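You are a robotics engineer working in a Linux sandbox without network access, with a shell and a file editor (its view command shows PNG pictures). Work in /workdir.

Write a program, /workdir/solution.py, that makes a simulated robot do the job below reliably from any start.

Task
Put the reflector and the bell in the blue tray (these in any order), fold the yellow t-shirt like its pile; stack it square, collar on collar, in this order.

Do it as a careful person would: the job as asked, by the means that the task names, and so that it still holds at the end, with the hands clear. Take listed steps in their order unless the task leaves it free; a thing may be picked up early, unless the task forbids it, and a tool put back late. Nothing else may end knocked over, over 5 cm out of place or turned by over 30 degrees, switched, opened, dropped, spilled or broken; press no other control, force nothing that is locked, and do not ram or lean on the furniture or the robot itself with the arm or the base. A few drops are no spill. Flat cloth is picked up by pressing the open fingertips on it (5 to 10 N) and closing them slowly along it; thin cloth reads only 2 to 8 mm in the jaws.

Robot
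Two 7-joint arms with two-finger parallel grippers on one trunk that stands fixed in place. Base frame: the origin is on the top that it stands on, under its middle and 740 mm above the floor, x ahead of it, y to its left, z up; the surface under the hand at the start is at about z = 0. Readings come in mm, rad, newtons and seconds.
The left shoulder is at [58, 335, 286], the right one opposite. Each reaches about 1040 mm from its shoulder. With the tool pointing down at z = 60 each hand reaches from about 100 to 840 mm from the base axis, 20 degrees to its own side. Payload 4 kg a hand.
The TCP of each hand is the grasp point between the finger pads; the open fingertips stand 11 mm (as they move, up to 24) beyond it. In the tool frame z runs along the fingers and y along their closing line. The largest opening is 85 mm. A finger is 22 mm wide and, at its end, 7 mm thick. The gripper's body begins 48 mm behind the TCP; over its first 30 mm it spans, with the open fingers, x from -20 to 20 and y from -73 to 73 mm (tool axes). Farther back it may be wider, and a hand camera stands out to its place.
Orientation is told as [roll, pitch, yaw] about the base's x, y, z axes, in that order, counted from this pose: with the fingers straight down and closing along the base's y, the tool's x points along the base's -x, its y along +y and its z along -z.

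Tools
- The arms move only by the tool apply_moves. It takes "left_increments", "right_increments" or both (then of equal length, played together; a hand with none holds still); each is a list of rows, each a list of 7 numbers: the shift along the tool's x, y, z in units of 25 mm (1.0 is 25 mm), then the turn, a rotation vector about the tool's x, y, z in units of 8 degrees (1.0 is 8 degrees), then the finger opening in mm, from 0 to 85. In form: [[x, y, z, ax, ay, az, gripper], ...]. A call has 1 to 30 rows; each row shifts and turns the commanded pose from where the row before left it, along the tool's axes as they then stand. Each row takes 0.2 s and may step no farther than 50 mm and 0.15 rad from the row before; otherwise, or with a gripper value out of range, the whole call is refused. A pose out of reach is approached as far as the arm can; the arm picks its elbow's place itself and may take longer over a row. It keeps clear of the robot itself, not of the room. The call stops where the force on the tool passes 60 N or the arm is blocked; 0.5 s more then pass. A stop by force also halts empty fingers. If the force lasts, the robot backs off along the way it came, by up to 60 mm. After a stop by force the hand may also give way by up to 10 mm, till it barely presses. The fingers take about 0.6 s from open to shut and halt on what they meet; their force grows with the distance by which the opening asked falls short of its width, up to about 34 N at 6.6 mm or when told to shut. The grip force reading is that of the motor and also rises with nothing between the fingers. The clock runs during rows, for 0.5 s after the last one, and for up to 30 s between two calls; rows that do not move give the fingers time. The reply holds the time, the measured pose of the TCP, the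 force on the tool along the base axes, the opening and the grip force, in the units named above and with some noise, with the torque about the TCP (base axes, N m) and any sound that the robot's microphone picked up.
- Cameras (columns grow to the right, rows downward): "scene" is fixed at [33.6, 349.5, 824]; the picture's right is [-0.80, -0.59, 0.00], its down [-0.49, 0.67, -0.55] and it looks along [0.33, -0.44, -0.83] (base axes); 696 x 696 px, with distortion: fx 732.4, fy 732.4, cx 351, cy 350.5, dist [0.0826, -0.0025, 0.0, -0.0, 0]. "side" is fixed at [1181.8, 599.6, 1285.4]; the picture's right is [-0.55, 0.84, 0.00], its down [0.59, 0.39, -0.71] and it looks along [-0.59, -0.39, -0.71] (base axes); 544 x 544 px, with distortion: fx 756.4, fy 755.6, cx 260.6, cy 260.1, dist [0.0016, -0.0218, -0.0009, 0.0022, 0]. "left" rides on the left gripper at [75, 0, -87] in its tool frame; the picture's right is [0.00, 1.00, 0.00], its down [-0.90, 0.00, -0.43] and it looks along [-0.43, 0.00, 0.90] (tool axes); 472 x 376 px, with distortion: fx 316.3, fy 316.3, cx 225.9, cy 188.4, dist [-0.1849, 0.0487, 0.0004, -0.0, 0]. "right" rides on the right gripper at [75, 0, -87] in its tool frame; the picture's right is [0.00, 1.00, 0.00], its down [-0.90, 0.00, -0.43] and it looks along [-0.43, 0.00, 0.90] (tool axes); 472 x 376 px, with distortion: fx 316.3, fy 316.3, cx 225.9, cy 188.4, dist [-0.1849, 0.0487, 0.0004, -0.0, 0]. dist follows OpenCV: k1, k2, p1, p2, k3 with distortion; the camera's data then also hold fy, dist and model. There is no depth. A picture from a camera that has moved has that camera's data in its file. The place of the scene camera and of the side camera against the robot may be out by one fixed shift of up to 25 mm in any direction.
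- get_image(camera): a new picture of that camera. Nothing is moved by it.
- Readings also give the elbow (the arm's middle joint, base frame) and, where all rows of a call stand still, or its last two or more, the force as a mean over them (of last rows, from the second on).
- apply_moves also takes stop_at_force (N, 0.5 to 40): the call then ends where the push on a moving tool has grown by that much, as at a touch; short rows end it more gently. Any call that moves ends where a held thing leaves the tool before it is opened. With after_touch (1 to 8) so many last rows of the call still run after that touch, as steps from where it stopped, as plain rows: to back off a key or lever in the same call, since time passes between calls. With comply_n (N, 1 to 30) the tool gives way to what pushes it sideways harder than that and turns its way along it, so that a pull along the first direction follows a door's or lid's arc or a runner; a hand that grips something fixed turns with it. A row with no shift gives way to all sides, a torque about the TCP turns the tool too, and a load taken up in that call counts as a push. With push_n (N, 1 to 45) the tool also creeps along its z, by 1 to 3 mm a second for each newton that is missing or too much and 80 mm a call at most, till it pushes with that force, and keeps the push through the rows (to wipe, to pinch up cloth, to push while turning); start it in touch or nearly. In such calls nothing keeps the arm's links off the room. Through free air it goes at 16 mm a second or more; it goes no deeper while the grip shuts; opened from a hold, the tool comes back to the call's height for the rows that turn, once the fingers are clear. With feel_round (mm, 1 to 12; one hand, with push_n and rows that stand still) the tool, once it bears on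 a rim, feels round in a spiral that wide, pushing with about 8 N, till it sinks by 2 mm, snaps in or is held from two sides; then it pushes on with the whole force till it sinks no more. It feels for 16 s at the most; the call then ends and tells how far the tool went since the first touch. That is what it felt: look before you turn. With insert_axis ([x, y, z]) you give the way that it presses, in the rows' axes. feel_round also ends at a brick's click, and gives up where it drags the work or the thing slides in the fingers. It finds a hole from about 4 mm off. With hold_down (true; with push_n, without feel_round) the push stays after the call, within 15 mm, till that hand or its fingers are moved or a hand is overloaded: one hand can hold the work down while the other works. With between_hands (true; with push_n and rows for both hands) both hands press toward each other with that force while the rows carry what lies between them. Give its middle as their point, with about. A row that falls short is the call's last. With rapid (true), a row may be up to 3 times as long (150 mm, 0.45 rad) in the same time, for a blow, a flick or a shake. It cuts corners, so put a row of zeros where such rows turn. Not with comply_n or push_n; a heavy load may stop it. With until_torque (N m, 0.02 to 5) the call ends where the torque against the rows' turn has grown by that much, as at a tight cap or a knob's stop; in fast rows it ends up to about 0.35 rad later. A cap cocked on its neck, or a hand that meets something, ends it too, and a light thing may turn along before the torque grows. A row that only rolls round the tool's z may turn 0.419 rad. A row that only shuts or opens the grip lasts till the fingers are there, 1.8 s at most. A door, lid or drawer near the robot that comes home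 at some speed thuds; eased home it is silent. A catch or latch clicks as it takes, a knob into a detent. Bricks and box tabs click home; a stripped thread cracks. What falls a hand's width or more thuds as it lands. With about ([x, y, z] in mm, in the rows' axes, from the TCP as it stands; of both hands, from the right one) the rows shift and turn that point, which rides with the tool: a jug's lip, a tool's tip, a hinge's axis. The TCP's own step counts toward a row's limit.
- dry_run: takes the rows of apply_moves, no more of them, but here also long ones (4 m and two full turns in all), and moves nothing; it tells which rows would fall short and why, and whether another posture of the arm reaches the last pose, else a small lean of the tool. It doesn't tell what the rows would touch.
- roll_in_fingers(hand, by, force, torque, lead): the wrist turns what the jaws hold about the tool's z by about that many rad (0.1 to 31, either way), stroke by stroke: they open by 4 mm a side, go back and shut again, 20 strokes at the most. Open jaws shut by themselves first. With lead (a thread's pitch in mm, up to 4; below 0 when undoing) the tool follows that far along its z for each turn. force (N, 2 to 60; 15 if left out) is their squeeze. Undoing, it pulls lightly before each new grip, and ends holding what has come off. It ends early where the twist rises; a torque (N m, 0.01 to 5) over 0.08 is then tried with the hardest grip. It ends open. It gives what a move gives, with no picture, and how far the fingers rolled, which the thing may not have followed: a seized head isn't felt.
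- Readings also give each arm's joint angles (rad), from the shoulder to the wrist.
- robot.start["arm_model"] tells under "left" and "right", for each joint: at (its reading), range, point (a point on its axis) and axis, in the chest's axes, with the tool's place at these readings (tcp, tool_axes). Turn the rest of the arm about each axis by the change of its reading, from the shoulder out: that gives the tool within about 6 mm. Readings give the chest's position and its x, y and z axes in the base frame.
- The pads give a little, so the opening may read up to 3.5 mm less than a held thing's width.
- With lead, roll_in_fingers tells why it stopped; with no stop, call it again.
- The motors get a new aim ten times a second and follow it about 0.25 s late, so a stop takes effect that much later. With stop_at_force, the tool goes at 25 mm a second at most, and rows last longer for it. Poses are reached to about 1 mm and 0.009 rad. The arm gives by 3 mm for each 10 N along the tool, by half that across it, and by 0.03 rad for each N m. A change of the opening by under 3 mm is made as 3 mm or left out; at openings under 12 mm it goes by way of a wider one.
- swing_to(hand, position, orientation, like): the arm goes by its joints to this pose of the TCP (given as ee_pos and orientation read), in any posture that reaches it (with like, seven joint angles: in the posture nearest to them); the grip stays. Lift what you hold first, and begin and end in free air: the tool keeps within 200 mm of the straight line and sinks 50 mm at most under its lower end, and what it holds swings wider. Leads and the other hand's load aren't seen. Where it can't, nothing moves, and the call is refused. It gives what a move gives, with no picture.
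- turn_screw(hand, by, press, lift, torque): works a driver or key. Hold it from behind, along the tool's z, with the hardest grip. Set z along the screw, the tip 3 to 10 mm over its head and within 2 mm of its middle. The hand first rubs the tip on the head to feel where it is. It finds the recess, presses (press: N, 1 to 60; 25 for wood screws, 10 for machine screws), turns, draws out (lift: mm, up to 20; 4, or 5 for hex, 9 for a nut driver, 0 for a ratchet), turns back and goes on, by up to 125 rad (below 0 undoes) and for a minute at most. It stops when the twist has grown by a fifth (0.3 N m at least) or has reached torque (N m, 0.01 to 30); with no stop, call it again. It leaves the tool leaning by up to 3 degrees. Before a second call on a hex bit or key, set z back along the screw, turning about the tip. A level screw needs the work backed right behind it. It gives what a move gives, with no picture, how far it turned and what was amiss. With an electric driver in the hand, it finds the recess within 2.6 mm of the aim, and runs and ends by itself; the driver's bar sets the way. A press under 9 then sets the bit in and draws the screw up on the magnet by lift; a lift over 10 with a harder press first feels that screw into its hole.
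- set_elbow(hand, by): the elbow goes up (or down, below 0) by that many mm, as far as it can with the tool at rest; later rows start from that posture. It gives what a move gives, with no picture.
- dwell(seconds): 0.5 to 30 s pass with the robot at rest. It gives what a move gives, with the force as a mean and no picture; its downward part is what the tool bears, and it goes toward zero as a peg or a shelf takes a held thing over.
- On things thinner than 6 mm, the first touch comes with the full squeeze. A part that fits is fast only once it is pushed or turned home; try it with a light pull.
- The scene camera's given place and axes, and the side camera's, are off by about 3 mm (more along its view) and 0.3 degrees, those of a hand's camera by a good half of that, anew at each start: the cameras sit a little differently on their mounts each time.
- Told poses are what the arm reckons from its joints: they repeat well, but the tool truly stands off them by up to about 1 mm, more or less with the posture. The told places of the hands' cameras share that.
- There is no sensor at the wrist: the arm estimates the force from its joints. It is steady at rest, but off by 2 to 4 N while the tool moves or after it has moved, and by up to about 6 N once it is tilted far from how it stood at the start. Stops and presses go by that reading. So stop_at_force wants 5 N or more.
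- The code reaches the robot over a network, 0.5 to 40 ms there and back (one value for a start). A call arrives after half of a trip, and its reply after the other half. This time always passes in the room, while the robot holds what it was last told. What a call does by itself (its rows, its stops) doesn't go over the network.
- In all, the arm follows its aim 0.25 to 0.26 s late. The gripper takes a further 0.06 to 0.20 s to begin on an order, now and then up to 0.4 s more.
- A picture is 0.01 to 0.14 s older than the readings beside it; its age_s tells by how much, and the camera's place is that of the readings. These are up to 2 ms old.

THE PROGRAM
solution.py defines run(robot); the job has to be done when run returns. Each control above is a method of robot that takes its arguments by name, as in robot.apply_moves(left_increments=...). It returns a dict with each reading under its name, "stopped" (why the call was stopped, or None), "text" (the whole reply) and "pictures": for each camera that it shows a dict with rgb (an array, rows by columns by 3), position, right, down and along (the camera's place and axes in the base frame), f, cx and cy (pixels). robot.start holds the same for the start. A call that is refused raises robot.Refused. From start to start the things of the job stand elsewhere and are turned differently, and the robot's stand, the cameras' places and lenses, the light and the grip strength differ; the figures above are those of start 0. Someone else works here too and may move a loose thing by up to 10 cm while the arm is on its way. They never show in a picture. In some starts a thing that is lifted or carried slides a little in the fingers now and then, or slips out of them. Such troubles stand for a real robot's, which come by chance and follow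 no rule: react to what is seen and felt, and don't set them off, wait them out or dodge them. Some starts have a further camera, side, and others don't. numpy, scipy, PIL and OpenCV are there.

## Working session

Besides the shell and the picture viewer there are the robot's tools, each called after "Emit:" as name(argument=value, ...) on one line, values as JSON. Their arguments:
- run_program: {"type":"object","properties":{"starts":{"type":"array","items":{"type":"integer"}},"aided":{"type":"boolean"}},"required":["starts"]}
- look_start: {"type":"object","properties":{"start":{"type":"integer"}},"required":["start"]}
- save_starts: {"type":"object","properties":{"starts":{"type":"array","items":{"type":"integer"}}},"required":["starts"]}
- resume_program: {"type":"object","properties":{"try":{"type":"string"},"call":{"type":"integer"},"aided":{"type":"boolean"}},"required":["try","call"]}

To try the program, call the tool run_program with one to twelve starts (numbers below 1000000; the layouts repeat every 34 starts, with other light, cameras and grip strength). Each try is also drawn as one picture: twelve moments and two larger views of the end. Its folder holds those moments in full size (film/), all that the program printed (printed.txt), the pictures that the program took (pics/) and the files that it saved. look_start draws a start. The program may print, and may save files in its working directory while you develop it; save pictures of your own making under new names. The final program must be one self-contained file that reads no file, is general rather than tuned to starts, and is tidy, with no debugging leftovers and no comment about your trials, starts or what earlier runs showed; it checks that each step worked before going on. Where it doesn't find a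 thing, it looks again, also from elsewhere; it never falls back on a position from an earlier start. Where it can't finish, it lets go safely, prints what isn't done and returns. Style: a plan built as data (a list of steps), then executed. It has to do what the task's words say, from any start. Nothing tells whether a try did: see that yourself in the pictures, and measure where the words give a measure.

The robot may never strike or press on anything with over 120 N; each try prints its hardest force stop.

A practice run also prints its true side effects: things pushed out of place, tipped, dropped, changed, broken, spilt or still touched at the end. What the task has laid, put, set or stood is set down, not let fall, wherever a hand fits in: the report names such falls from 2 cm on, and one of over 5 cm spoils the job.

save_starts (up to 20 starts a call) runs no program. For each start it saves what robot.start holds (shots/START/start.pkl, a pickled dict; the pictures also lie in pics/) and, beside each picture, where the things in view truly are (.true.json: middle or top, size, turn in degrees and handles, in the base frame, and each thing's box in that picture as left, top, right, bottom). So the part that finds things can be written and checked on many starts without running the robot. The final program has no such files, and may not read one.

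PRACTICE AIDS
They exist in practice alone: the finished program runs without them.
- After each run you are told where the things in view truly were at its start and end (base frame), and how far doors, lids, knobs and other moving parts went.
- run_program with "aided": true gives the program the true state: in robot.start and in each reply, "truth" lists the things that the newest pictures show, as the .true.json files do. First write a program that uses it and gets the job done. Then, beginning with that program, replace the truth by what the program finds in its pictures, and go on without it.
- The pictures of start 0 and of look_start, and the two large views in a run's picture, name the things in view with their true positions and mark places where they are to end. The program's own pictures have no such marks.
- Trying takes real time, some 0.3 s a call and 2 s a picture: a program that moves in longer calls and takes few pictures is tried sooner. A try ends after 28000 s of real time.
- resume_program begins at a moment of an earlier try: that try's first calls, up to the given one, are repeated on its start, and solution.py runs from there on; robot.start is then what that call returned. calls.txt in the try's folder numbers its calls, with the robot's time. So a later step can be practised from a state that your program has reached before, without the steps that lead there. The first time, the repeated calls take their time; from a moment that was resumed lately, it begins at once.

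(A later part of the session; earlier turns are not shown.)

```bash
cd /workdir; wc -l src/*.py; cat src/a_head.py src/b_arm.py src/c_move.py
```

```text
   90 src/a_head.py
  228 src/b_arm.py
  196 src/c_move.py
  137 src/d_look.py
  158 src/e_find.py
  205 src/f_scene.py
  138 src/g_cloth.py
  193 src/h_fold.py
  304 src/i_steps.py
   56 src/j_plan.py
 1705 total
"""Put the reflector and the bell in the tray, fold the t-shirt and stack it on its pile.

Lengths are in mm and angles in rad, in the robot's base frame. A hand's pose is the array
(x, y, z, yaw, lean_x, lean_y): the place of the shut fingertips, the turn about the vertical,
and the angle by which the fingers point away from straight down, as a vector on the table.
"""
import contextlib
import itertools
from dataclasses import dataclass, field, replace

import cv2
import numpy as np
from scipy import ndimage
from scipy.optimize import least_squares
from scipy.spatial.transform import Rotation

HANDS = ("left", "right")
SIDE = {"left": 1.0, "right": -1.0}
OTHER = {"left": "right", "right": "left"}


class Setback(Exception):
    """A step did not go as planned; the scene has to be looked at again."""


class Rumpled(Setback):
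    """The shirt has lost its shape and has to be spread out again."""


def unit(v):
    v = np.asarray(v, float)
    return v / np.maximum(np.linalg.norm(v, axis=-1, keepdims=True), 1e-9)


def heading(angle):
    return np.stack([np.cos(angle), np.sin(angle)], -1)


def bearing(v):
    v = np.asarray(v, float)
    return np.arctan2(v[..., 1], v[..., 0])


def across(v):
    """A vector on the table, turned left by a right angle."""
    v = np.asarray(v, float)
    return np.stack([-v[..., 1], v[..., 0]], -1)


def turned(vectors, angle):
    return np.cos(angle)[..., None] * vectors + np.sin(angle)[..., None] * across(vectors)


def wrap(angle, period=2 * np.pi):
    return (angle + period / 2) % period - period / 2


def over(value):
    return np.maximum(value, 0.0)


def at_height(xy, z):
    return np.array([xy[0], xy[1], z], float)


@dataclass
class Box:
    """An upright box on the table: its length lies along the direction angle."""
    middle: np.ndarray
    angle: float
    length: float
    width: float
    height: float = 0.0

    def local(self, xy):
        d = np.asarray(xy, float)[..., :2] - self.middle
        axis = heading(self.angle)
        return np.stack([d @ axis, d @ across(axis)], -1)

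    def point(self, along, aside=0.0):
        axis = heading(self.angle)
        return self.middle + np.multiply.outer(along, axis) + np.multiply.outer(aside, across(axis))

    def corners(self):
        return self.point(np.array([1, 1, -1, -1]) * self.length / 2, np.array([1, -1, -1, 1]) * self.width / 2)

    def distance(self, xy):
        """Distance from the outline; negative inside."""
        d = np.abs(self.local(xy)) - [self.length / 2, self.width / 2]
        return np.linalg.norm(over(d), axis=-1) + np.minimum(d.max(-1), 0)


# ---------------------------------------------------------------- the arms' geometry

TOOL_DOWN = np.diag([-1.0, 1.0, -1.0])
UPPER_ARM, FOREARM, WRIST_TO_TCP, TCP_TO_TIP = 421.0, 314.0, 309.5, 24.0
SHOULDER = {hand: np.array([60.0, 330.0 * SIDE[hand], 286.0]) for hand in HANDS}
# Balls (x, y, z, radius) that cover a hand, in its tool frame; the first are the fingers.
HAND_BALLS = np.array([
    (0, 0, 0, 24), (0, 36, -45, 31), (0, -36, -45, 31), (0, 0, -95, 45), (-45, 0, -95, 32), (75, 0, -87, 27),
    (55, 22, -175, 34), (55, -22, -175, 34), (0, 0, -160, 44), (0, 0, -235, 50), (0, 0, -310, 58)], float)
ARM_RADII = np.concatenate([HAND_BALLS[:, 3], [52, 52, 52, 65, 60, 58, 58, 58]])
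COLUMN_BALLS = {hand: np.array([(*SHOULDER[hand][:2], z, r) for z, r in
                                ((30, 50), (90, 50), (150, 54), (215, 64), (286, 72))]) for hand in HANDS}
UPPER_ARM_BALLS = {hand: np.array([(*SHOULDER[hand][:2], z, 65) for z in (370, 450)]) for hand in HANDS}
MAST_BALLS = np.array([(0, 0, 25, 55), (0, 0, 75, 58)] + [(-15, 0, z, 40) for z in range(130, 900, 60)], float)
# A hand's tilts: the pitch about its closing line, and then the roll about the level line across that.
TILTS = np.radians(list(itertools.product(np.arange(-52.5, 53, 7.5), np.arange(-105, 106, 15))))
BODY_MARGIN, TOO_TIGHT = 6.0, 30.0
SCOOP_LEAN = 0.16       # how much a hand leans to scoop up an edge, so that its outer finger runs along the table


@dataclass
class Limits:
    """The things that the hands keep clear of, and the poses (hand, pose) that an arm did not get to."""
    boxes: list = field(default_factory=list)
    missed: list = field(default_factory=list)


def tool_axes(pose):
    """The tool's axes, as the columns of a matrix, for any array of poses."""
    flat = np.reshape(pose, (-1, 6))
    zero = np.zeros(len(flat))
    lean = Rotation.from_rotvec(np.stack([flat[:, 5], -flat[:, 4], zero], -1)).as_matrix()
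    yaw = Rotation.from_rotvec(np.stack([zero, zero, flat[:, 3]], -1)).as_matrix()
    return (lean @ yaw @ TOOL_DOWN).reshape(np.shape(pose)[:-1] + (3, 3))


def tcp_of(pose):
    return pose[..., :3] - TCP_TO_TIP * tool_axes(pose)[..., 2]


def easy_yaw(hand, xy):
    """The yaw that leaves the last joint in the middle of its range."""
    return bearing(np.asarray(xy)[..., :2] - SHOULDER[hand][:2]) + SIDE[hand] * np.pi


def yaw_and_lean(axes, rough_yaw=0.0):
    lean = unit(axes[:2, 2]) * np.arccos(np.clip(-axes[2, 2], -1, 1))
    upright = Rotation.from_rotvec([-lean[1], lean[0], 0]).as_matrix() @ axes
    return np.array([rough_yaw + wrap(bearing(-upright[:2, 0]) - rough_yaw), *lean])


TILT_POSES = np.array([yaw_and_lean(Rotation.from_euler("yx", [-pitch, roll]).as_matrix() @ TOOL_DOWN)
                       for pitch, roll in TILTS])


def pose_from_reading(hand, reading):
    axes = Rotation.from_euler("xyz", reading[hand + "_orientation"]).as_matrix() @ TOOL_DOWN
    tip = np.array(reading[hand + "_ee_pos"]) + TCP_TO_TIP * axes[:, 2]
    rough_yaw = easy_yaw(hand, tip) - SIDE[hand] * reading[hand + "_joint angles"][6]
    return np.concatenate([tip, yaw_and_lean(axes, rough_yaw)])


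def posture(hand, pose):
    """The arm with its elbow up: joint angles, shoulder-to-wrist distance and covering balls."""
    axes = tool_axes(pose)
    tool_x, tool_z = axes[..., 0], axes[..., 2]
    tcp = pose[..., :3] - TCP_TO_TIP * tool_z
    wrist = tcp - WRIST_TO_TCP * tool_z
    reach = wrist - SHOULDER[hand]
    span = np.linalg.norm(reach, axis=-1)
    held = np.clip(span, 200, UPPER_ARM + FOREARM - 1)
    swing = bearing(reach)
    out = np.concatenate([heading(swing), np.zeros(swing.shape + (1,))], -1)
    aside = np.cross([0.0, 0.0, 1.0], out)
    lift = (np.arctan2(np.hypot(reach[..., 0], reach[..., 1]), reach[..., 2])
            - np.arccos((UPPER_ARM ** 2 + held ** 2 - FOREARM ** 2) / (2 * UPPER_ARM * held)))
    bend = np.arccos((held ** 2 - UPPER_ARM ** 2 - FOREARM ** 2) / (2 * UPPER_ARM * FOREARM))
    elbow = SHOULDER[hand] + UPPER_ARM * (np.sin(lift)[..., None] * out + np.cos(lift)[..., None] * [0, 0, 1.0])
    fore = unit(wrist - elbow)
    twist = np.arctan2((tool_z * aside).sum(-1), (tool_z * np.cross(aside, fore)).sum(-1))
    nod = np.arccos(np.clip((fore * tool_z).sum(-1), -1, 1))
    hinge = unit(np.cross(fore, tool_z))
    rough = pose[..., 3] - swing - SIDE[hand] * np.pi
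    exact = np.arctan2((tool_x * hinge).sum(-1), (tool_x * np.cross(tool_z, hinge)).sum(-1))
    roll = rough + wrap(exact - rough)
    joints = np.stack([-SIDE[hand] * swing, lift, 0 * lift, bend, twist, nod, -SIDE[hand] * roll], -1)
    links = ([wrist + k * (elbow - wrist) for k in (0.25, 0.5, 0.75, 1.0)]
             + [elbow + k * (SHOULDER[hand] - elbow) for k in (0.2, 0.4, 0.6, 0.8)])
    balls = np.concatenate([tcp[..., None, :] + np.swapaxes(axes @ HAND_BALLS[:, :3].T, -1, -2),
                            np.stack(links, -2)], -2)
    return joints, span, balls


def gap(balls, radii, others, other_radii):
    """The least distance between two sets of balls."""
    a, b = balls.astype(np.float32), others.astype(np.float32)
    squared = (a * a).sum(-1)[..., :, None] + (b * b).sum(-1)[..., None, :] - 2 * a @ np.swapaxes(b, -1, -2)
    return (np.sqrt(over(squared)) - (radii[:, None] + other_radii).astype(np.float32)).min((-1, -2))


def crowding(clearance, wanted):
    return (over(wanted - clearance) / wanted) ** 2 * 10 + over(-clearance) * 4


def strain(hand, pose, limits):
    """How near poses come to joint limits, singular postures and fixed things; also the arm's balls."""
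    joints, span, balls = posture(hand, pose)
    lift, twist, nod, roll = joints[..., 1], joints[..., 4], joints[..., 5], joints[..., 6]
    cost = 10 * ((over(275 - span) / 18) ** 2 + (over(span - 700) / 15) ** 2 + (over(0.2 - lift) / 0.1) ** 2
                 + (over(0.55 - nod) / 0.12) ** 2 + (over(nod - 1.75) / 0.12) ** 2
                 + (over(np.abs(twist) - 0.8 - over(span - 600) / 70) / 0.3) ** 2 + (over(np.abs(roll) - 2.3) / 0.25) ** 2)
    fixed = np.concatenate([MAST_BALLS, COLUMN_BALLS[OTHER[hand]], UPPER_ARM_BALLS[OTHER[hand]]])
    own, count = COLUMN_BALLS[hand], len(HAND_BALLS)
    cost += 2 * crowding(gap(balls, ARM_RADII, fixed[:, :3], fixed[:, 3]) - BODY_MARGIN, 16)
    cost += 2 * crowding(gap(balls[..., :count, :], ARM_RADII[:count], own[:, :3], own[:, 3]) - BODY_MARGIN, 16)
    body, radii = balls[..., 1:count, :], ARM_RADII[1:count]
    room = body[..., 2] - radii
    for missed in (missed for owner, missed in limits.missed if owner == hand):
        cost += 20 * over(1 - np.linalg.norm((pose - missed) / [200, 200, 250, 0.7, 0.4, 0.4], axis=-1))
    for box in limits.boxes:
        room = np.minimum(room, np.hypot(over(box.distance(body)), over(body[..., 2] - box.height)) - radii)
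    return cost + crowding(room.min(-1), 10), balls


@dataclass
class Track:
    """Where one hand's fingertips go, and what is asked of the hand's orientation on the way."""
    points: np.ndarray
    closing: float              # the wished direction of the closing line at the first point
    insist: float               # how much that direction matters
    steady: float               # how much it matters that the pitch stays as it is, so that nothing is twisted
    turns: np.ndarray = 0.0     # the hand's turn since the first point
    leans: np.ndarray = 0.0     # the wished lean
    rolls: np.ndarray = 0.8     # the greatest roll; at the first point there is none, so both fingertips bear alike
    drawback: float = 0.0       # how much worse this track is for the cloth than the best of its kind
    opening: float = 36.0       # of the fingers as they come down
    scoop: np.ndarray = (0, 0)  # the way in which one finger comes in over the cloth's edge while the other stays


def sweep_of(pose, scoop):
    """The closing line's direction that agrees with a scoop; zero where there is none."""
    line = unit(tool_axes(pose)[..., :2, 1])
    return np.sign(line @ scoop)[..., None] * line


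def opened(pose, opening, scoop):
    """The pose in which the finger that stays during a scoop stands where it does when the fingers are shut."""
    shifted = pose.copy()
    shifted[..., :2] -= sweep_of(pose, scoop) * over(opening - 6) / 2
    return shifted


class Choices:
    """All orientations that a hand could take along a track, with their own cost."""

    def __init__(self, hand, track, limits):
        easy = easy_yaw(hand, track.points[0])
        yaws = easy + wrap(track.closing + np.pi / 2 - easy, np.pi / 12) + np.arange(-10, 11) * np.pi / 12
        first = track.insist * np.sin(yaws + np.pi / 2 - track.closing) ** 2 + 0.15 * (yaws - easy) ** 2
        self.first, yaws = first[first < TOO_TIGHT], yaws[first < TOO_TIGHT]
        self.steady, self.tilts, self.poses, self.costs, self.balls = track.steady, [], [], [], []
        turns = np.broadcast_to(track.turns, len(track.points))
        leans = np.broadcast_to(track.leans, (len(track.points), 2))
        rolls = np.broadcast_to(track.rolls, len(track.points)) * (np.arange(len(track.points)) > 0)
        for point, turn, wished, roll in zip(track.points, turns, leans, rolls):
            allowed = np.abs(TILTS[:, 1]) <= roll
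            yaw = (yaws + turn)[:, None]
            poses = np.zeros((len(yaws), allowed.sum(), 6))
            poses[..., :3], poses[..., 3] = point, yaw + TILT_POSES[allowed, 0]
            poses[..., 4:] = turned(TILT_POSES[allowed, 1:], yaw)
            weight = 9.0 if wished.any() or not roll else 2.0
            unwished = weight * ((poses[..., 4:] - wished) ** 2).sum(-1)
            scoop = (0, 0) if self.poses else track.scoop
            poses[..., 4:] += SCOOP_LEAN * sweep_of(poses, scoop)
            cost, balls = strain(hand, opened(poses, track.opening, scoop), limits)
            self.tilts.append(TILTS[allowed])
            self.poses.append(poses)
            self.costs.append(cost + unwished)
            self.balls.append(balls)

    def best(self, other=None):
        """The cheapest smooth choice beside the other arm's balls: poses, balls, own cost, crowding."""
        total, links, meeting = self.first[:, None], [], []
        for k, tilts in enumerate(self.tilts):
            meeting.append(0 * self.costs[k] if other is None
                           else crowding(gap(self.balls[k], ARM_RADII, other[k], ARM_RADII), 35))
            if k:
                change = tilts[:, None] - self.tilts[k - 1]
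                options = total[:, None, :] + self.steady * np.abs(change[..., 0]) + 4.0 * change[..., 1] ** 2
                links.append(options.argmin(-1))
                total = options.min(-1)
            total = total + self.costs[k] + meeting[k]
        yaw, tilt = np.unravel_index(total.argmin(), total.shape)
        cost, chosen = total[yaw, tilt], [tilt]
        for link in reversed(links):
            chosen.insert(0, link[yaw, chosen[0]])
        met = sum(m[yaw, t] for m, t in zip(meeting, chosen))
        return (np.array([p[yaw, t] for p, t in zip(self.poses, chosen)]),
                [b[yaw, t] for b, t in zip(self.balls, chosen)], cost - met, met)


def orient(tracks, limits):
    """Poses for the hands along their tracks, and the cost per point."""
    choices = {hand: Choices(hand, track, limits) for hand, track in tracks.items()}
    count = len(next(iter(tracks.values())).points)
    if len(tracks) == 1:
        (hand, choice), = choices.items()
        poses, _, cost, _ = choice.best()
        return {hand: poses}, cost / count
    results = []
    for hand in HANDS:
        picked = {hand: choices[hand].best()}
        for _ in range(3):
            hand = OTHER[hand]
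            picked[hand] = choices[hand].best(picked[OTHER[hand]][1])
        results.append(({h: picked[h][0] for h in HANDS},
                        (sum(picked[h][2] for h in HANDS) + picked[hand][3]) / count))
    return min(results, key=lambda result: result[1])


def worst_strain(paths, limits):
    """The highest strain of both arms along paths of equal length, between their points too."""
    fine = {hand: np.concatenate([p[:1]] + [np.linspace(a, b, 4)[1:] for a, b in zip(p, p[1:])])
            for hand, p in paths.items()}
    cost, balls = zip(*(strain(hand, fine[hand], limits) for hand in HANDS))
    return float((np.maximum(*cost) + crowding(gap(balls[0], ARM_RADII, balls[1], ARM_RADII), 35)).max())
# ---------------------------------------------------------------- moving the arms

ROW_SHIFT, ROW_TURN, ROWS_PER_CALL = 46.0, 0.135, 30
OPEN, CLEAR_HEIGHT = 85.0, 150.0
LEAN_CHANGES = np.array([(0, 0, 0, 0, *change) for change in itertools.product(np.linspace(-0.4, 0.4, 5), repeat=2)])


def raised(pose, height):
    return pose + [0, 0, height, 0, 0, 0]


def in_free_air(pose, height=CLEAR_HEIGHT):
    """A pose lifted to a height; near the table a leaning hand is drawn back along its fingers."""
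    back = pose[4:] * over(min(height, CLEAR_HEIGHT) - pose[2])
    return pose + [*-back, over(height - pose[2]), 0, 0, 0]


def eased(hand, pose, limits):
    """A pose with its lean changed as far as that spares the arm."""
    poses = pose + LEAN_CHANGES
    return poses[(strain(hand, poses, limits)[0] + 15 * np.linalg.norm(LEAN_CHANGES, axis=1)).argmin()]


def steps_along(way):
    """The shifts and the turns from each pose to the next, in the tool's axes."""
    axes = tool_axes(way)
    back = np.swapaxes(axes[:-1], 1, 2)
    return (back @ np.diff(tcp_of(way), axis=0)[..., None])[..., 0], Rotation.from_matrix(back @ axes[1:]).as_rotvec()


def to_polar(hand, pose):
    """A pose as seen from the shoulder: bearing, radius, height, yaw off the easy one, lean out and aside."""
    out = pose[:2] - SHOULDER[hand][:2]
    angle = bearing(out)
    return np.array([angle, np.linalg.norm(out), pose[2], pose[3] - easy_yaw(hand, pose), *turned(pose[4:], -angle)])


def from_polar(hand, polar):
    polar = np.asarray(polar, float)
    angle = polar[..., 0]
    return np.concatenate([SHOULDER[hand][:2] + polar[..., 1:2] * heading(angle), polar[..., 2:3],
                           (angle + SIDE[hand] * np.pi + polar[..., 3])[..., None],
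                           turned(polar[..., 4:], angle)], -1)


def route(hand, start, goal, height, limits):
    """Poses that lead up from start, round the shoulder and down to goal."""
    near = np.linalg.norm(goal[:2] - start[:2]) < 30 and np.abs(goal[3:] - start[3:]).max() < 0.2
    ends = [to_polar(hand, pose if near else eased(hand, in_free_air(pose, height), limits)) for pose in (start, goal)]
    return np.concatenate([[start], from_polar(hand, np.linspace(*ends, 4)), [goal]])


class Arms:
    """Both arms: the poses they were sent to, and the moves from there."""

    def __init__(self, robot):
        self.robot = robot
        self.limits = Limits()
        self.grip = {hand: OPEN for hand in HANDS}
        self.rows = {hand: [] for hand in HANDS}
        self.busy = set()
        self.reading = robot.start
        self.pose = self.measured()

    def measured(self):
        return {hand: pose_from_reading(hand, self.reading) for hand in HANDS}

    def width(self, hand):
        return self.reading[hand + "_gripper_width"]

    def call(self, control, **arguments):
        try:
            self.reading = getattr(self.robot, control)(**arguments)
        except self.robot.Refused as refusal:
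            self.pose = self.measured()
            raise Setback(f"{control} was refused: {refusal}")

    def add(self, poses=None, grips=None, step=ROW_SHIFT, rows=1):
        """Append rows that lead straight to the poses; the openings hold from the first of them."""
        poses, grips = poses or {}, grips or {}
        for hand, pose in poses.items():
            shift, turn = 8 * np.linalg.norm(steps_along(np.linspace(self.pose[hand], pose, 9)), axis=-1).max(-1)
            rows = max(rows, int(np.ceil(shift / step)), int(np.ceil(turn / ROW_TURN)))
        if not rows:
            return
        self.grip.update(grips)
        self.busy.update(poses, grips)
        for hand in HANDS:
            way = np.linspace(self.pose[hand], poses.get(hand, self.pose[hand]), rows + 1)
            shifts, turns = steps_along(way)
            self.rows[hand] += np.column_stack([shifts / 25, np.degrees(turns) / 8, [self.grip[hand]] * rows]).tolist()
            self.pose[hand] = way[-1]

    def play(self, exact=True, **options):
        """Run the rows collected so far; tells whether the hands arrived, as they have to if exact is set."""
        rows, busy = self.rows, self.busy or set(HANDS)
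        self.rows, self.busy = {hand: [] for hand in HANDS}, set()
        stopped = None
        for first in range(0, len(rows["left"]), ROWS_PER_CALL):
            part = {hand: rows[hand][first:first + ROWS_PER_CALL] for hand in busy}
            self.call("apply_moves", **{hand + "_increments": part[hand] for hand in busy}, **options)
            stopped = self.reading["stopped"]
            if stopped or "out of reach" in self.reading["text"]:
                break
        measured = self.measured()
        arrived = not stopped and all(np.linalg.norm(tcp_of(measured[hand]) - tcp_of(self.pose[hand])) < 12
                                      for hand in busy)
        if options or not arrived:
            self.pose.update({hand: measured[hand] for hand in busy})
        if exact and not arrived:
            raise Setback(f"the move ended early: {stopped or 'out of reach'}")
        return arrived

    def follow(self, paths, step=ROW_SHIFT):
        for poses in zip(*paths.values()):
            moved = {hand: pose for hand, pose in zip(paths, poses) if np.abs(pose - self.pose[hand]).max() > 1e-6}
            self.add(moved, step=step, rows=0)

    def lift(self, hands, height, step=ROW_SHIFT):
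        self.add({hand: eased(hand, in_free_air(self.pose[hand], height), self.limits) for hand in hands}, step=step)
        self.play(exact=False)

    def swing(self, hand, pose):
        """Go to a pose by the joints, in the posture with the elbow up; tells whether there was a way."""
        turn = Rotation.from_matrix(tool_axes(pose) @ TOOL_DOWN).as_euler("xyz")
        try:
            self.call("swing_to", hand=hand, position=tcp_of(pose).tolist(), orientation=turn.tolist(),
                      like=posture(hand, pose)[0].tolist())
        except Setback:
            return False
        self.pose[hand] = self.measured()[hand]
        return True

    def aside(self, hand, others, sight=None):
        """A resting pose that is clear of the other hand's poses and of the balls in sight."""
        polar = np.array([(SIDE[hand] * angle, radius, z, 0, 0, 0) for angle in np.radians(np.arange(-20, 91, 15))
                          for radius in (350, 480) for z in (240, 380)])
        poses = np.concatenate([[self.pose[hand]], from_polar(hand, polar)])
        cost, balls = strain(hand, poses, self.limits)
        other = posture(OTHER[hand], np.reshape(others, (-1, 6)))[2]
        cost += crowding(gap(balls[:, None], ARM_RADII, other[None], ARM_RADII).min(1), 90)
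        if sight is not None:
            cost += crowding(gap(balls, ARM_RADII, sight, np.full(len(sight), 25.0)), 20)
        cost += np.linalg.norm(poses[:, :3] - self.pose[hand][:3], axis=1) / 300 + over(CLEAR_HEIGHT - poses[:, 2])
        return poses[cost.argmin()]

    def free_way(self, goals):
        """The easiest paths through free air to the goals; None if there are none."""
        orders = [[goals]]
        for first in HANDS:
            second = OTHER[first]
            out_of_the_way = self.aside(second, route(first, self.pose[first], goals[first], CLEAR_HEIGHT, self.limits))
            orders.append([{first: goals[first]}, {second: goals[second]}])
            orders.append([{second: out_of_the_way}, {first: goals[first]}, {second: goals[second]}])
        options = []
        for order, height in itertools.product(orders, (CLEAR_HEIGHT, 300.0)):
            at, legs = dict(self.pose), []
            for leg in order:
                legs.append({hand: route(hand, at[hand], leg.get(hand, at[hand]), height, self.limits) for hand in HANDS})
                at.update(leg)
            paths = {hand: np.concatenate([leg[hand] for leg in legs]) for hand in HANDS}
            options.append((worst_strain(paths, self.limits) + 2 * len(order) + height / 150, paths))
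        cost, paths = min(options, key=lambda option: option[0])
        now = worst_strain({hand: self.pose[hand][None] for hand in HANDS}, self.limits)
        return paths if cost < 4 * TOO_TIGHT + now else None

    def go_home(self):
        """Lift both hands and bring each arm before its shoulder, with its elbow up."""
        self.pose = self.measured()
        self.lift(HANDS, CLEAR_HEIGHT)
        homes = {hand: from_polar(hand, [0, 400, 330, 0, 0, 0]) for hand in HANDS}
        left_over = [hand for hand in sorted(HANDS, key=lambda hand: -SIDE[hand] * self.pose[hand][1])
                     if not self.swing(hand, homes[hand])]
        if left_over:
            self.follow(self.free_way(homes)
                        or {hand: route(hand, self.pose[hand], homes[hand], 300, self.limits) for hand in HANDS})
            self.play(exact=False)
        for hand in left_over:
            self.swing(hand, homes[hand])

    def travel(self, goals, grips):
        """Go through free air to the goals, setting the openings on the way; if that fails, by way of home."""
        goals = {**self.pose, **goals}
        for second_try in (False, True):
            if second_try:
                self.go_home()
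            paths = self.free_way(goals)
            if paths:
                self.follow({hand: path[:2] for hand, path in paths.items()})
                self.grip.update(grips)
                self.follow({hand: path[2:] for hand, path in paths.items()})
                self.add(grips=grips)
                if self.play(exact=False):
                    return
        self.limits.missed += [(hand, goals[hand]) for hand in grips]
        raise Setback("there is no free way for the arms")
```

```bash
cd /workdir; cat src/d_look.py src/e_find.py
```

```text
# ---------------------------------------------------------------- looking

CAMERA_PLACE = np.array([75.0, 0.0, -87.0])
CAMERA_AXES = np.array([[0.0, 1.0, 0.0], [-0.90, 0.0, -0.43], [-0.43, 0.0, 0.90]]).T


class Sheet:
    """A map of square cells on the table; rows grow with x and columns with y."""

    def __init__(self, low, high, cell):
        self.low, self.cell = np.asarray(low, float), cell
        self.shape = tuple(np.ceil((np.asarray(high) - self.low) / cell).astype(int))
        self.xy = self.place(np.stack(np.indices(self.shape), -1))

    @classmethod
    def around(cls, middle, reach, cell):
        return cls(np.asarray(middle) - reach, np.asarray(middle) + reach, cell)

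    def place(self, cells):
        return self.low + self.cell * np.asarray(cells)

    def read(self, image, xy, outside=0.0):
        cells = np.moveaxis((np.asarray(xy)[..., :2] - self.low) / self.cell, -1, 0)
        flat = ndimage.map_coordinates(image, cells.reshape(2, -1), output=np.float32, order=1, cval=outside)
        return flat.reshape(cells.shape[1:])


def behind_fingers(x, y):
    """Which places of a hand camera's picture (in focal lengths from its middle) the open fingers hide."""
    return (y > 0.115) & (np.abs(x) > 0.305 + 0.35 * over(y - 0.27))


class View:
    """One picture of a hand's camera, with the parts that show the robot itself masked."""

    def __init__(self, picture, balls):
        self.rgb = np.asarray(picture["rgb"])
        self.position = np.asarray(picture["position"], float)
        self.axes = np.array([picture[key] for key in ("right", "down", "along")], float).T
        self.focal = np.array([picture["f"], picture.get("fy", picture["f"])])
        self.middle = np.array([picture["cx"], picture["cy"]])
        self.dist = picture.get("dist", [0.0] * 5)
        rows, columns = np.indices(self.rgb.shape[:2])
        hidden = behind_fingers((columns - self.middle[0]) / self.focal[0], (rows - self.middle[1]) / self.focal[1])
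        hidden = hidden.astype(np.uint8)
        for *centre, radius in balls:
            sight = centre - self.position
            first = unit(np.cross(sight, self.axes[:, 0]))
            ring = heading(np.linspace(0, 2 * np.pi, 16)) @ np.array([first, unit(np.cross(sight, first))])
            outline = self.pixels(centre + 1.1 * radius * ring)
            outline = outline[outline[:, 0] > -999]
            if len(outline) > 2:
                cv2.fillConvexPoly(hidden, cv2.convexHull(outline.astype(np.int32)), 1)
        self.free = 1 - hidden
        self.free[[0, -1]] = self.free[:, [0, -1]] = 0

    def pixels(self, points):
        local = (points - self.position) @ self.axes
        x, y = (local[..., k] / np.maximum(local[..., 2], 1.0) for k in (0, 1))
        k1, k2, p1, p2, k3 = self.dist
        r = np.minimum(x * x + y * y, 3.0)
        gain = 1 + r * (k1 + r * (k2 + r * k3))
        bent = np.stack([x * gain + 2 * p1 * x * y + p2 * (r + 2 * x * x),
                         y * gain + 2 * p2 * x * y + p1 * (r + 2 * y * y)], -1)
        return np.where((r < 3.0)[..., None], bent * self.focal + self.middle, -1000.0)

    def top(self, sheet, z):
        """The picture laid onto the level plane at height z, and where it shows that plane."""
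        where = self.pixels(np.dstack([sheet.xy, np.full(sheet.shape, z)])).astype(np.float32)
        return (cv2.remap(self.rgb, where, None, cv2.INTER_CUBIC),
                cv2.remap(self.free, where, None, cv2.INTER_NEAREST) > 0)


class Mosaic:
    """Several pictures as one: each place is taken from the one that sees it most steeply."""

    def __init__(self, views):
        self.views = views

    def top(self, sheet, z):
        image, best = np.zeros(sheet.shape + (3,), np.uint8), np.zeros(sheet.shape)
        for view in self.views:
            rgb, seen = view.top(sheet, z)
            steepness = seen / (1 + np.linalg.norm(sheet.xy - view.position[:2], axis=-1))
            image[steepness > best] = rgb[steepness > best]
            best = np.maximum(best, steepness)
        return image, best > 0


def viewpoint(arms, points, hands=HANDS, nearest=230.0, avoid=()):
    """The hand and the pose from which the points are all seen, as near and as steeply as may be."""
    aim = points.mean(0)
    offsets = np.arange(-270, 271, 54)
    grid = np.array(list(itertools.product(offsets, offsets, (150, 210, 280, 350, 420, 490),
                                           np.radians(np.arange(-90, 91, 30)), np.radians([-12, 0, 12, 25, 38]))))
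    best = []
    for hand in hands:
        tips = np.column_stack([aim[:2] + grid[:, :2], grid[:, 2]])
        yaws = easy_yaw(hand, tips) + grid[:, 3]
        poses = np.column_stack([tips, yaws, -grid[:, 4:] * heading(yaws)])
        axes = tool_axes(poses)
        cameras = tips + axes @ (CAMERA_PLACE - [0, 0, TCP_TO_TIP])
        local = (points[None] - cameras[:, None]) @ axes @ CAMERA_AXES
        x, y = (local[..., k] / np.maximum(local[..., 2], 1.0) for k in (0, 1))
        hidden = (np.abs(x) > 0.72) | (np.abs(y) > 0.58) | behind_fingers(x, y)
        sight = aim - cameras
        distance = np.linalg.norm(sight, axis=1)
        cost = (40 * hidden.mean(1) + np.abs(distance - nearest) / 80 + 10 * (1 - (sight[:, 2] / distance) ** 2)
                + np.abs(poses[:, 3] - arms.pose[hand][3]) * 0.25
                + np.linalg.norm(tips - arms.pose[hand][:3], axis=1) / 700)
        for view in avoid:
            cost += over(120 - np.linalg.norm(cameras - view.position, axis=1)) / 20
        reachable = np.linalg.norm(tips - (WRIST_TO_TCP + TCP_TO_TIP) * axes[..., 2] - SHOULDER[hand], axis=1) < 700
        few = np.argsort(cost + 100 * ~reachable)[:600]
        cost = cost[few] + strain(hand, poses[few], arms.limits)[0]
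        best.append((cost.min(), hand, poses[few[cost.argmin()]], cameras[few[cost.argmin()]]))
    return min(best, key=lambda choice: choice[0])[1:]


def snap(arms, hand):
    fixed = np.concatenate([MAST_BALLS, *COLUMN_BALLS.values()])
    other = np.column_stack([posture(OTHER[hand], arms.pose[OTHER[hand]])[2], ARM_RADII])
    return View(arms.robot.get_image(camera=hand)["pictures"][hand], np.concatenate([fixed, other]))


def look_at(arms, points, **wishes):
    """Take a picture that shows the points, with the other arm out of the way."""
    hand, pose, camera = viewpoint(arms, points, **wishes)
    sight = np.linspace(points, np.tile(camera, (len(points), 1)), 8).reshape(-1, 3)
    arms.travel({hand: pose, OTHER[hand]: arms.aside(OTHER[hand], pose, sight)}, {hand: OPEN})
    return snap(arms, hand)


def disc(middle, radius, z=0.0):
    """Points that stand for a round patch."""
    ring = np.asarray(middle)[:2] + radius * heading(np.arange(12) * np.pi / 6)
    return np.column_stack([ring, np.full(12, z)])
# ---------------------------------------------------------------- finding things

TRAY_SIZE, PILE_SIZE = (170.0, 130.0, 35.0), (229.0, 189.0, 42.0)
REFLECTOR_SIZE, BELL_SIZE = (60.0, 36.0, 24.0), (56.0, 43.0, 35.0)
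# Half the outline of a folded shirt, as (toward the collar, aside) from its middle.
FOLDED_HALF = [(-112, 0), (-112, 76), (-103, 84), (0, 88), (83, 90), (96, 64), (108, 50), (100, 25), (98, 0)]


class Colours:
    """Which cells of a picture have which colour, told by ratios so that the brightness does not matter."""

    def __init__(self, rgb, seen):
        red, green, blue = np.moveaxis(np.log(cv2.GaussianBlur(rgb.astype(np.float32), (0, 0), 0.8) + 6), -1, 0)
        self.seen, self.light, self.warmth = seen, (red + green) / 2, red - blue
        yellowness = 2 * green - red - blue
        brown = seen & (self.warmth > 0.35) & (self.warmth < 1.1) & (np.abs(yellowness) < 0.25)
        self.table_warmth, plain = np.median([self.warmth[brown], yellowness[brown]], 1) if brown.any() else (0.65, 0)
        self.table = brown & (self.warmth > self.table_warmth - 0.25)
        self.yellow = seen & (yellowness > plain + 0.27) & (self.warmth > 0.6)
        self.blue = seen & (green - blue < -0.14) & (self.warmth < -0.2)
        self.red = seen & (red - green > 0.9)


def smoothed(mask, cells):
    return cv2.GaussianBlur(mask.astype(np.float32), (0, 0), cells) > 0.5


def blobs(mask, sheet, least):
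    """The connected parts of a mask with at least that area, holes filled, the largest first."""
    labels, count = ndimage.label(mask)
    areas = np.bincount(labels.ravel(), minlength=count + 1)[1:] * sheet.cell ** 2
    return [ndimage.binary_fill_holes(labels == k + 1) for k in np.argsort(-areas) if areas[k] >= least]


def enclosing_box(xy, height=0.0):
    middle, size, degrees = cv2.minAreaRect(np.asarray(xy, np.float32))
    angle = np.radians(degrees + (90 if size[1] > size[0] else 0))
    return Box(np.array(middle), angle, max(size), min(size), height)


def signed_distance(mask, sheet):
    """For each cell the distance from the mask's edge; negative inside."""
    inside, outside = (cv2.distanceTransform(m.astype(np.uint8), cv2.DIST_L2, 5) for m in (mask, ~mask))
    return (outside - inside + mask - 0.5) * sheet.cell


def mirrored(half):
    half = np.array(half, float)
    return np.concatenate([half, half[::-1] * [1, -1]])


def evenly(line, spacing):
    """Points at even distances along a line."""
    way = np.concatenate([[0], np.cumsum(np.linalg.norm(np.diff(line, axis=0), axis=1))])
    steps = np.linspace(0, way[-1], max(int(way[-1] / spacing), 2), endpoint=False)
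    return np.stack([np.interp(steps, way, line[:, k]) for k in (0, 1)], -1)


def fit_outline(sheet, mask, outline, guess):
    """The place and angle (x, y, angle) at which an outline lies best on a mask's edge, and its misfits."""
    distance = signed_distance(mask, sheet)

    def misfit(place):
        return sheet.read(distance, place[:2] + turned(outline, place[2] / 100), 50.0)

    start = np.array([guess[0], guess[1], guess[2] * 100])
    best = least_squares(lambda step: misfit(start + step - 1), np.ones(3), loss="cauchy", f_scale=5.0, diff_step=0.2)
    place = start + best.x - 1
    return place * [1, 1, 0.01], misfit(place)


def print_mask(colours, cloth, sheet):
    """The cells of a cloth that bear the print: they are both darker and greyer than the cloth round them."""
    inner = (signed_distance(cloth, sheet) < -12) & colours.seen
    weight = inner.astype(np.float32)
    near = np.maximum(cv2.GaussianBlur(weight, (0, 0), 16 / sheet.cell), 1e-6)
    dark, grey = (cv2.GaussianBlur(layer * weight, (0, 0), 16 / sheet.cell) / near - layer > 0.08
                  for layer in (colours.light, colours.warmth))
    return inner & dark & grey


def find_tray(view, sheet, allowed=True):
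    colours = Colours(*view.top(sheet, TRAY_SIZE[2]))
    for blob in blobs(colours.blue & allowed, sheet, 6000):
        box = enclosing_box(sheet.xy[blob], TRAY_SIZE[2])
        if abs(box.length - TRAY_SIZE[0]) < 22 and abs(box.width - TRAY_SIZE[1]) < 22:
            return Box(box.middle, box.angle, *TRAY_SIZE)


def find_reflector(view, sheet, allowed=True):
    colours = Colours(*view.top(sheet, 20.0))
    for blob in blobs(colours.red & allowed, sheet, 450):
        box = enclosing_box(sheet.xy[blob], REFLECTOR_SIZE[2])
        if 45 < box.length < 80 and 14 < box.width < 55 and colours.seen[box.distance(sheet.xy) < 4].all():
            return box


def find_bell(view, sheet, allowed=True):
    """The bell is a grey disc with a sharp edge all round; its angle is that of its dark lever."""
    colours = Colours(*view.top(sheet, 16.0))
    radius = BELL_SIZE[1] / 2
    steps = np.arange(-int(36 / sheet.cell), int(36 / sheet.cell) + 1) * sheet.cell
    inner = np.hypot(*np.meshgrid(steps, steps)) < radius - 2
    grey = cv2.filter2D(over(1 - np.abs(colours.warmth - 0.1) / 0.6), -1, inner / inner.sum())
    whole = cv2.blur(colours.seen.astype(np.float32), inner.shape, borderType=cv2.BORDER_CONSTANT) > 0.9
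    places = sheet.xy[(grey > 0.5) & whole & allowed]
    if not len(places):
        return None
    angles = np.radians(np.arange(0, 360, 5))
    inside, outside = (places[:, None] + (radius + step) * heading(angles[::3]) for step in (-4, 4))
    edge = sum(np.abs(sheet.read(layer, inside) - sheet.read(layer, outside)) * weight
               for layer, weight in ((colours.warmth, 1.0), (colours.light, 0.4)))
    score = np.sort(edge, axis=1)[:, :16].mean(1)
    if score.max() < 0.2:
        return None
    middle = places[score > 0.95 * score.max()]
    middle = middle[np.linalg.norm(middle - places[score.argmax()], axis=1) < 10].mean(0)
    spokes = middle + np.multiply.outer([radius + 4, radius + 7], heading(angles))
    shade = sheet.read(colours.light + over(colours.warmth) + colours.blue, spokes).mean(0)
    shade = ndimage.gaussian_filter1d(shade, 1.2, mode="wrap") - ndimage.median_filter(shade, 15, mode="wrap")
    return Box(middle, angles[shade.argmin()], *BELL_SIZE)


def find_pile(view, sheet, allowed=True):
    """The pile has the outline of a folded shirt and a print; its angle points to the collar."""
    colours = Colours(*view.top(sheet, PILE_SIZE[2] - 8))
    parts = blobs(colours.yellow & allowed, sheet, 20000)
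    if not parts:
        return None
    cloth = np.any(parts, axis=0)
    printed, depth = print_mask(colours, cloth, sheet), -signed_distance(cloth, sheet)
    peaks, count = ndimage.label((depth > 60) & (depth > ndimage.maximum_filter(depth, int(90 / sheet.cell)) - 6))
    outline, fits = evenly(mirrored(FOLDED_HALF), 8), []
    for peak, angle in itertools.product(range(1, count + 1), np.radians(np.arange(0, 360, 45))):
        place, misfit = fit_outline(sheet, cloth, outline, [*sheet.xy[peaks == peak].mean(0), angle])
        box = Box(place[:2], place[2], *PILE_SIZE)
        along = box.local(sheet.xy[printed & (box.distance(sheet.xy) < -15)])[:, 0]
        chest_print = ((along < 0).sum() - (along > 15).sum()) * sheet.cell ** 2
        fits.append((np.minimum(np.abs(misfit), 15).mean() - np.clip(chest_print / 400, -3, 3), box))
    misfit, box = min(fits, key=lambda fit: fit[0], default=(np.inf, None))
    return box if misfit < 4.5 else None


def table_map(views, sheet):
    """The table as a box, boxes for the foreign things on it, and the cells that have been seen."""
    table, foreign, seen = (np.zeros(sheet.shape) for _ in range(3))
    for view in views:
        colours = Colours(*view.top(sheet, 0.0))
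        table += colours.table
        known = (colours.yellow | colours.blue | colours.red).astype(np.uint8)
        foreign += colours.seen & ~colours.table & ~cv2.dilate(known, np.ones((21, 21))).astype(bool)
        seen += colours.seen
    parts = blobs(smoothed(table > seen / 2, 2.0), sheet, 50000)
    if not parts:
        raise Setback("the table is not in sight")
    box = enclosing_box(sheet.xy[parts[0]])
    things = blobs(smoothed((foreign == seen) & (seen > 0), 2.0) & (box.distance(sheet.xy) < -15), sheet, 4000)
    return box, [enclosing_box(sheet.xy[thing], 110.0) for thing in things], seen > 0
```

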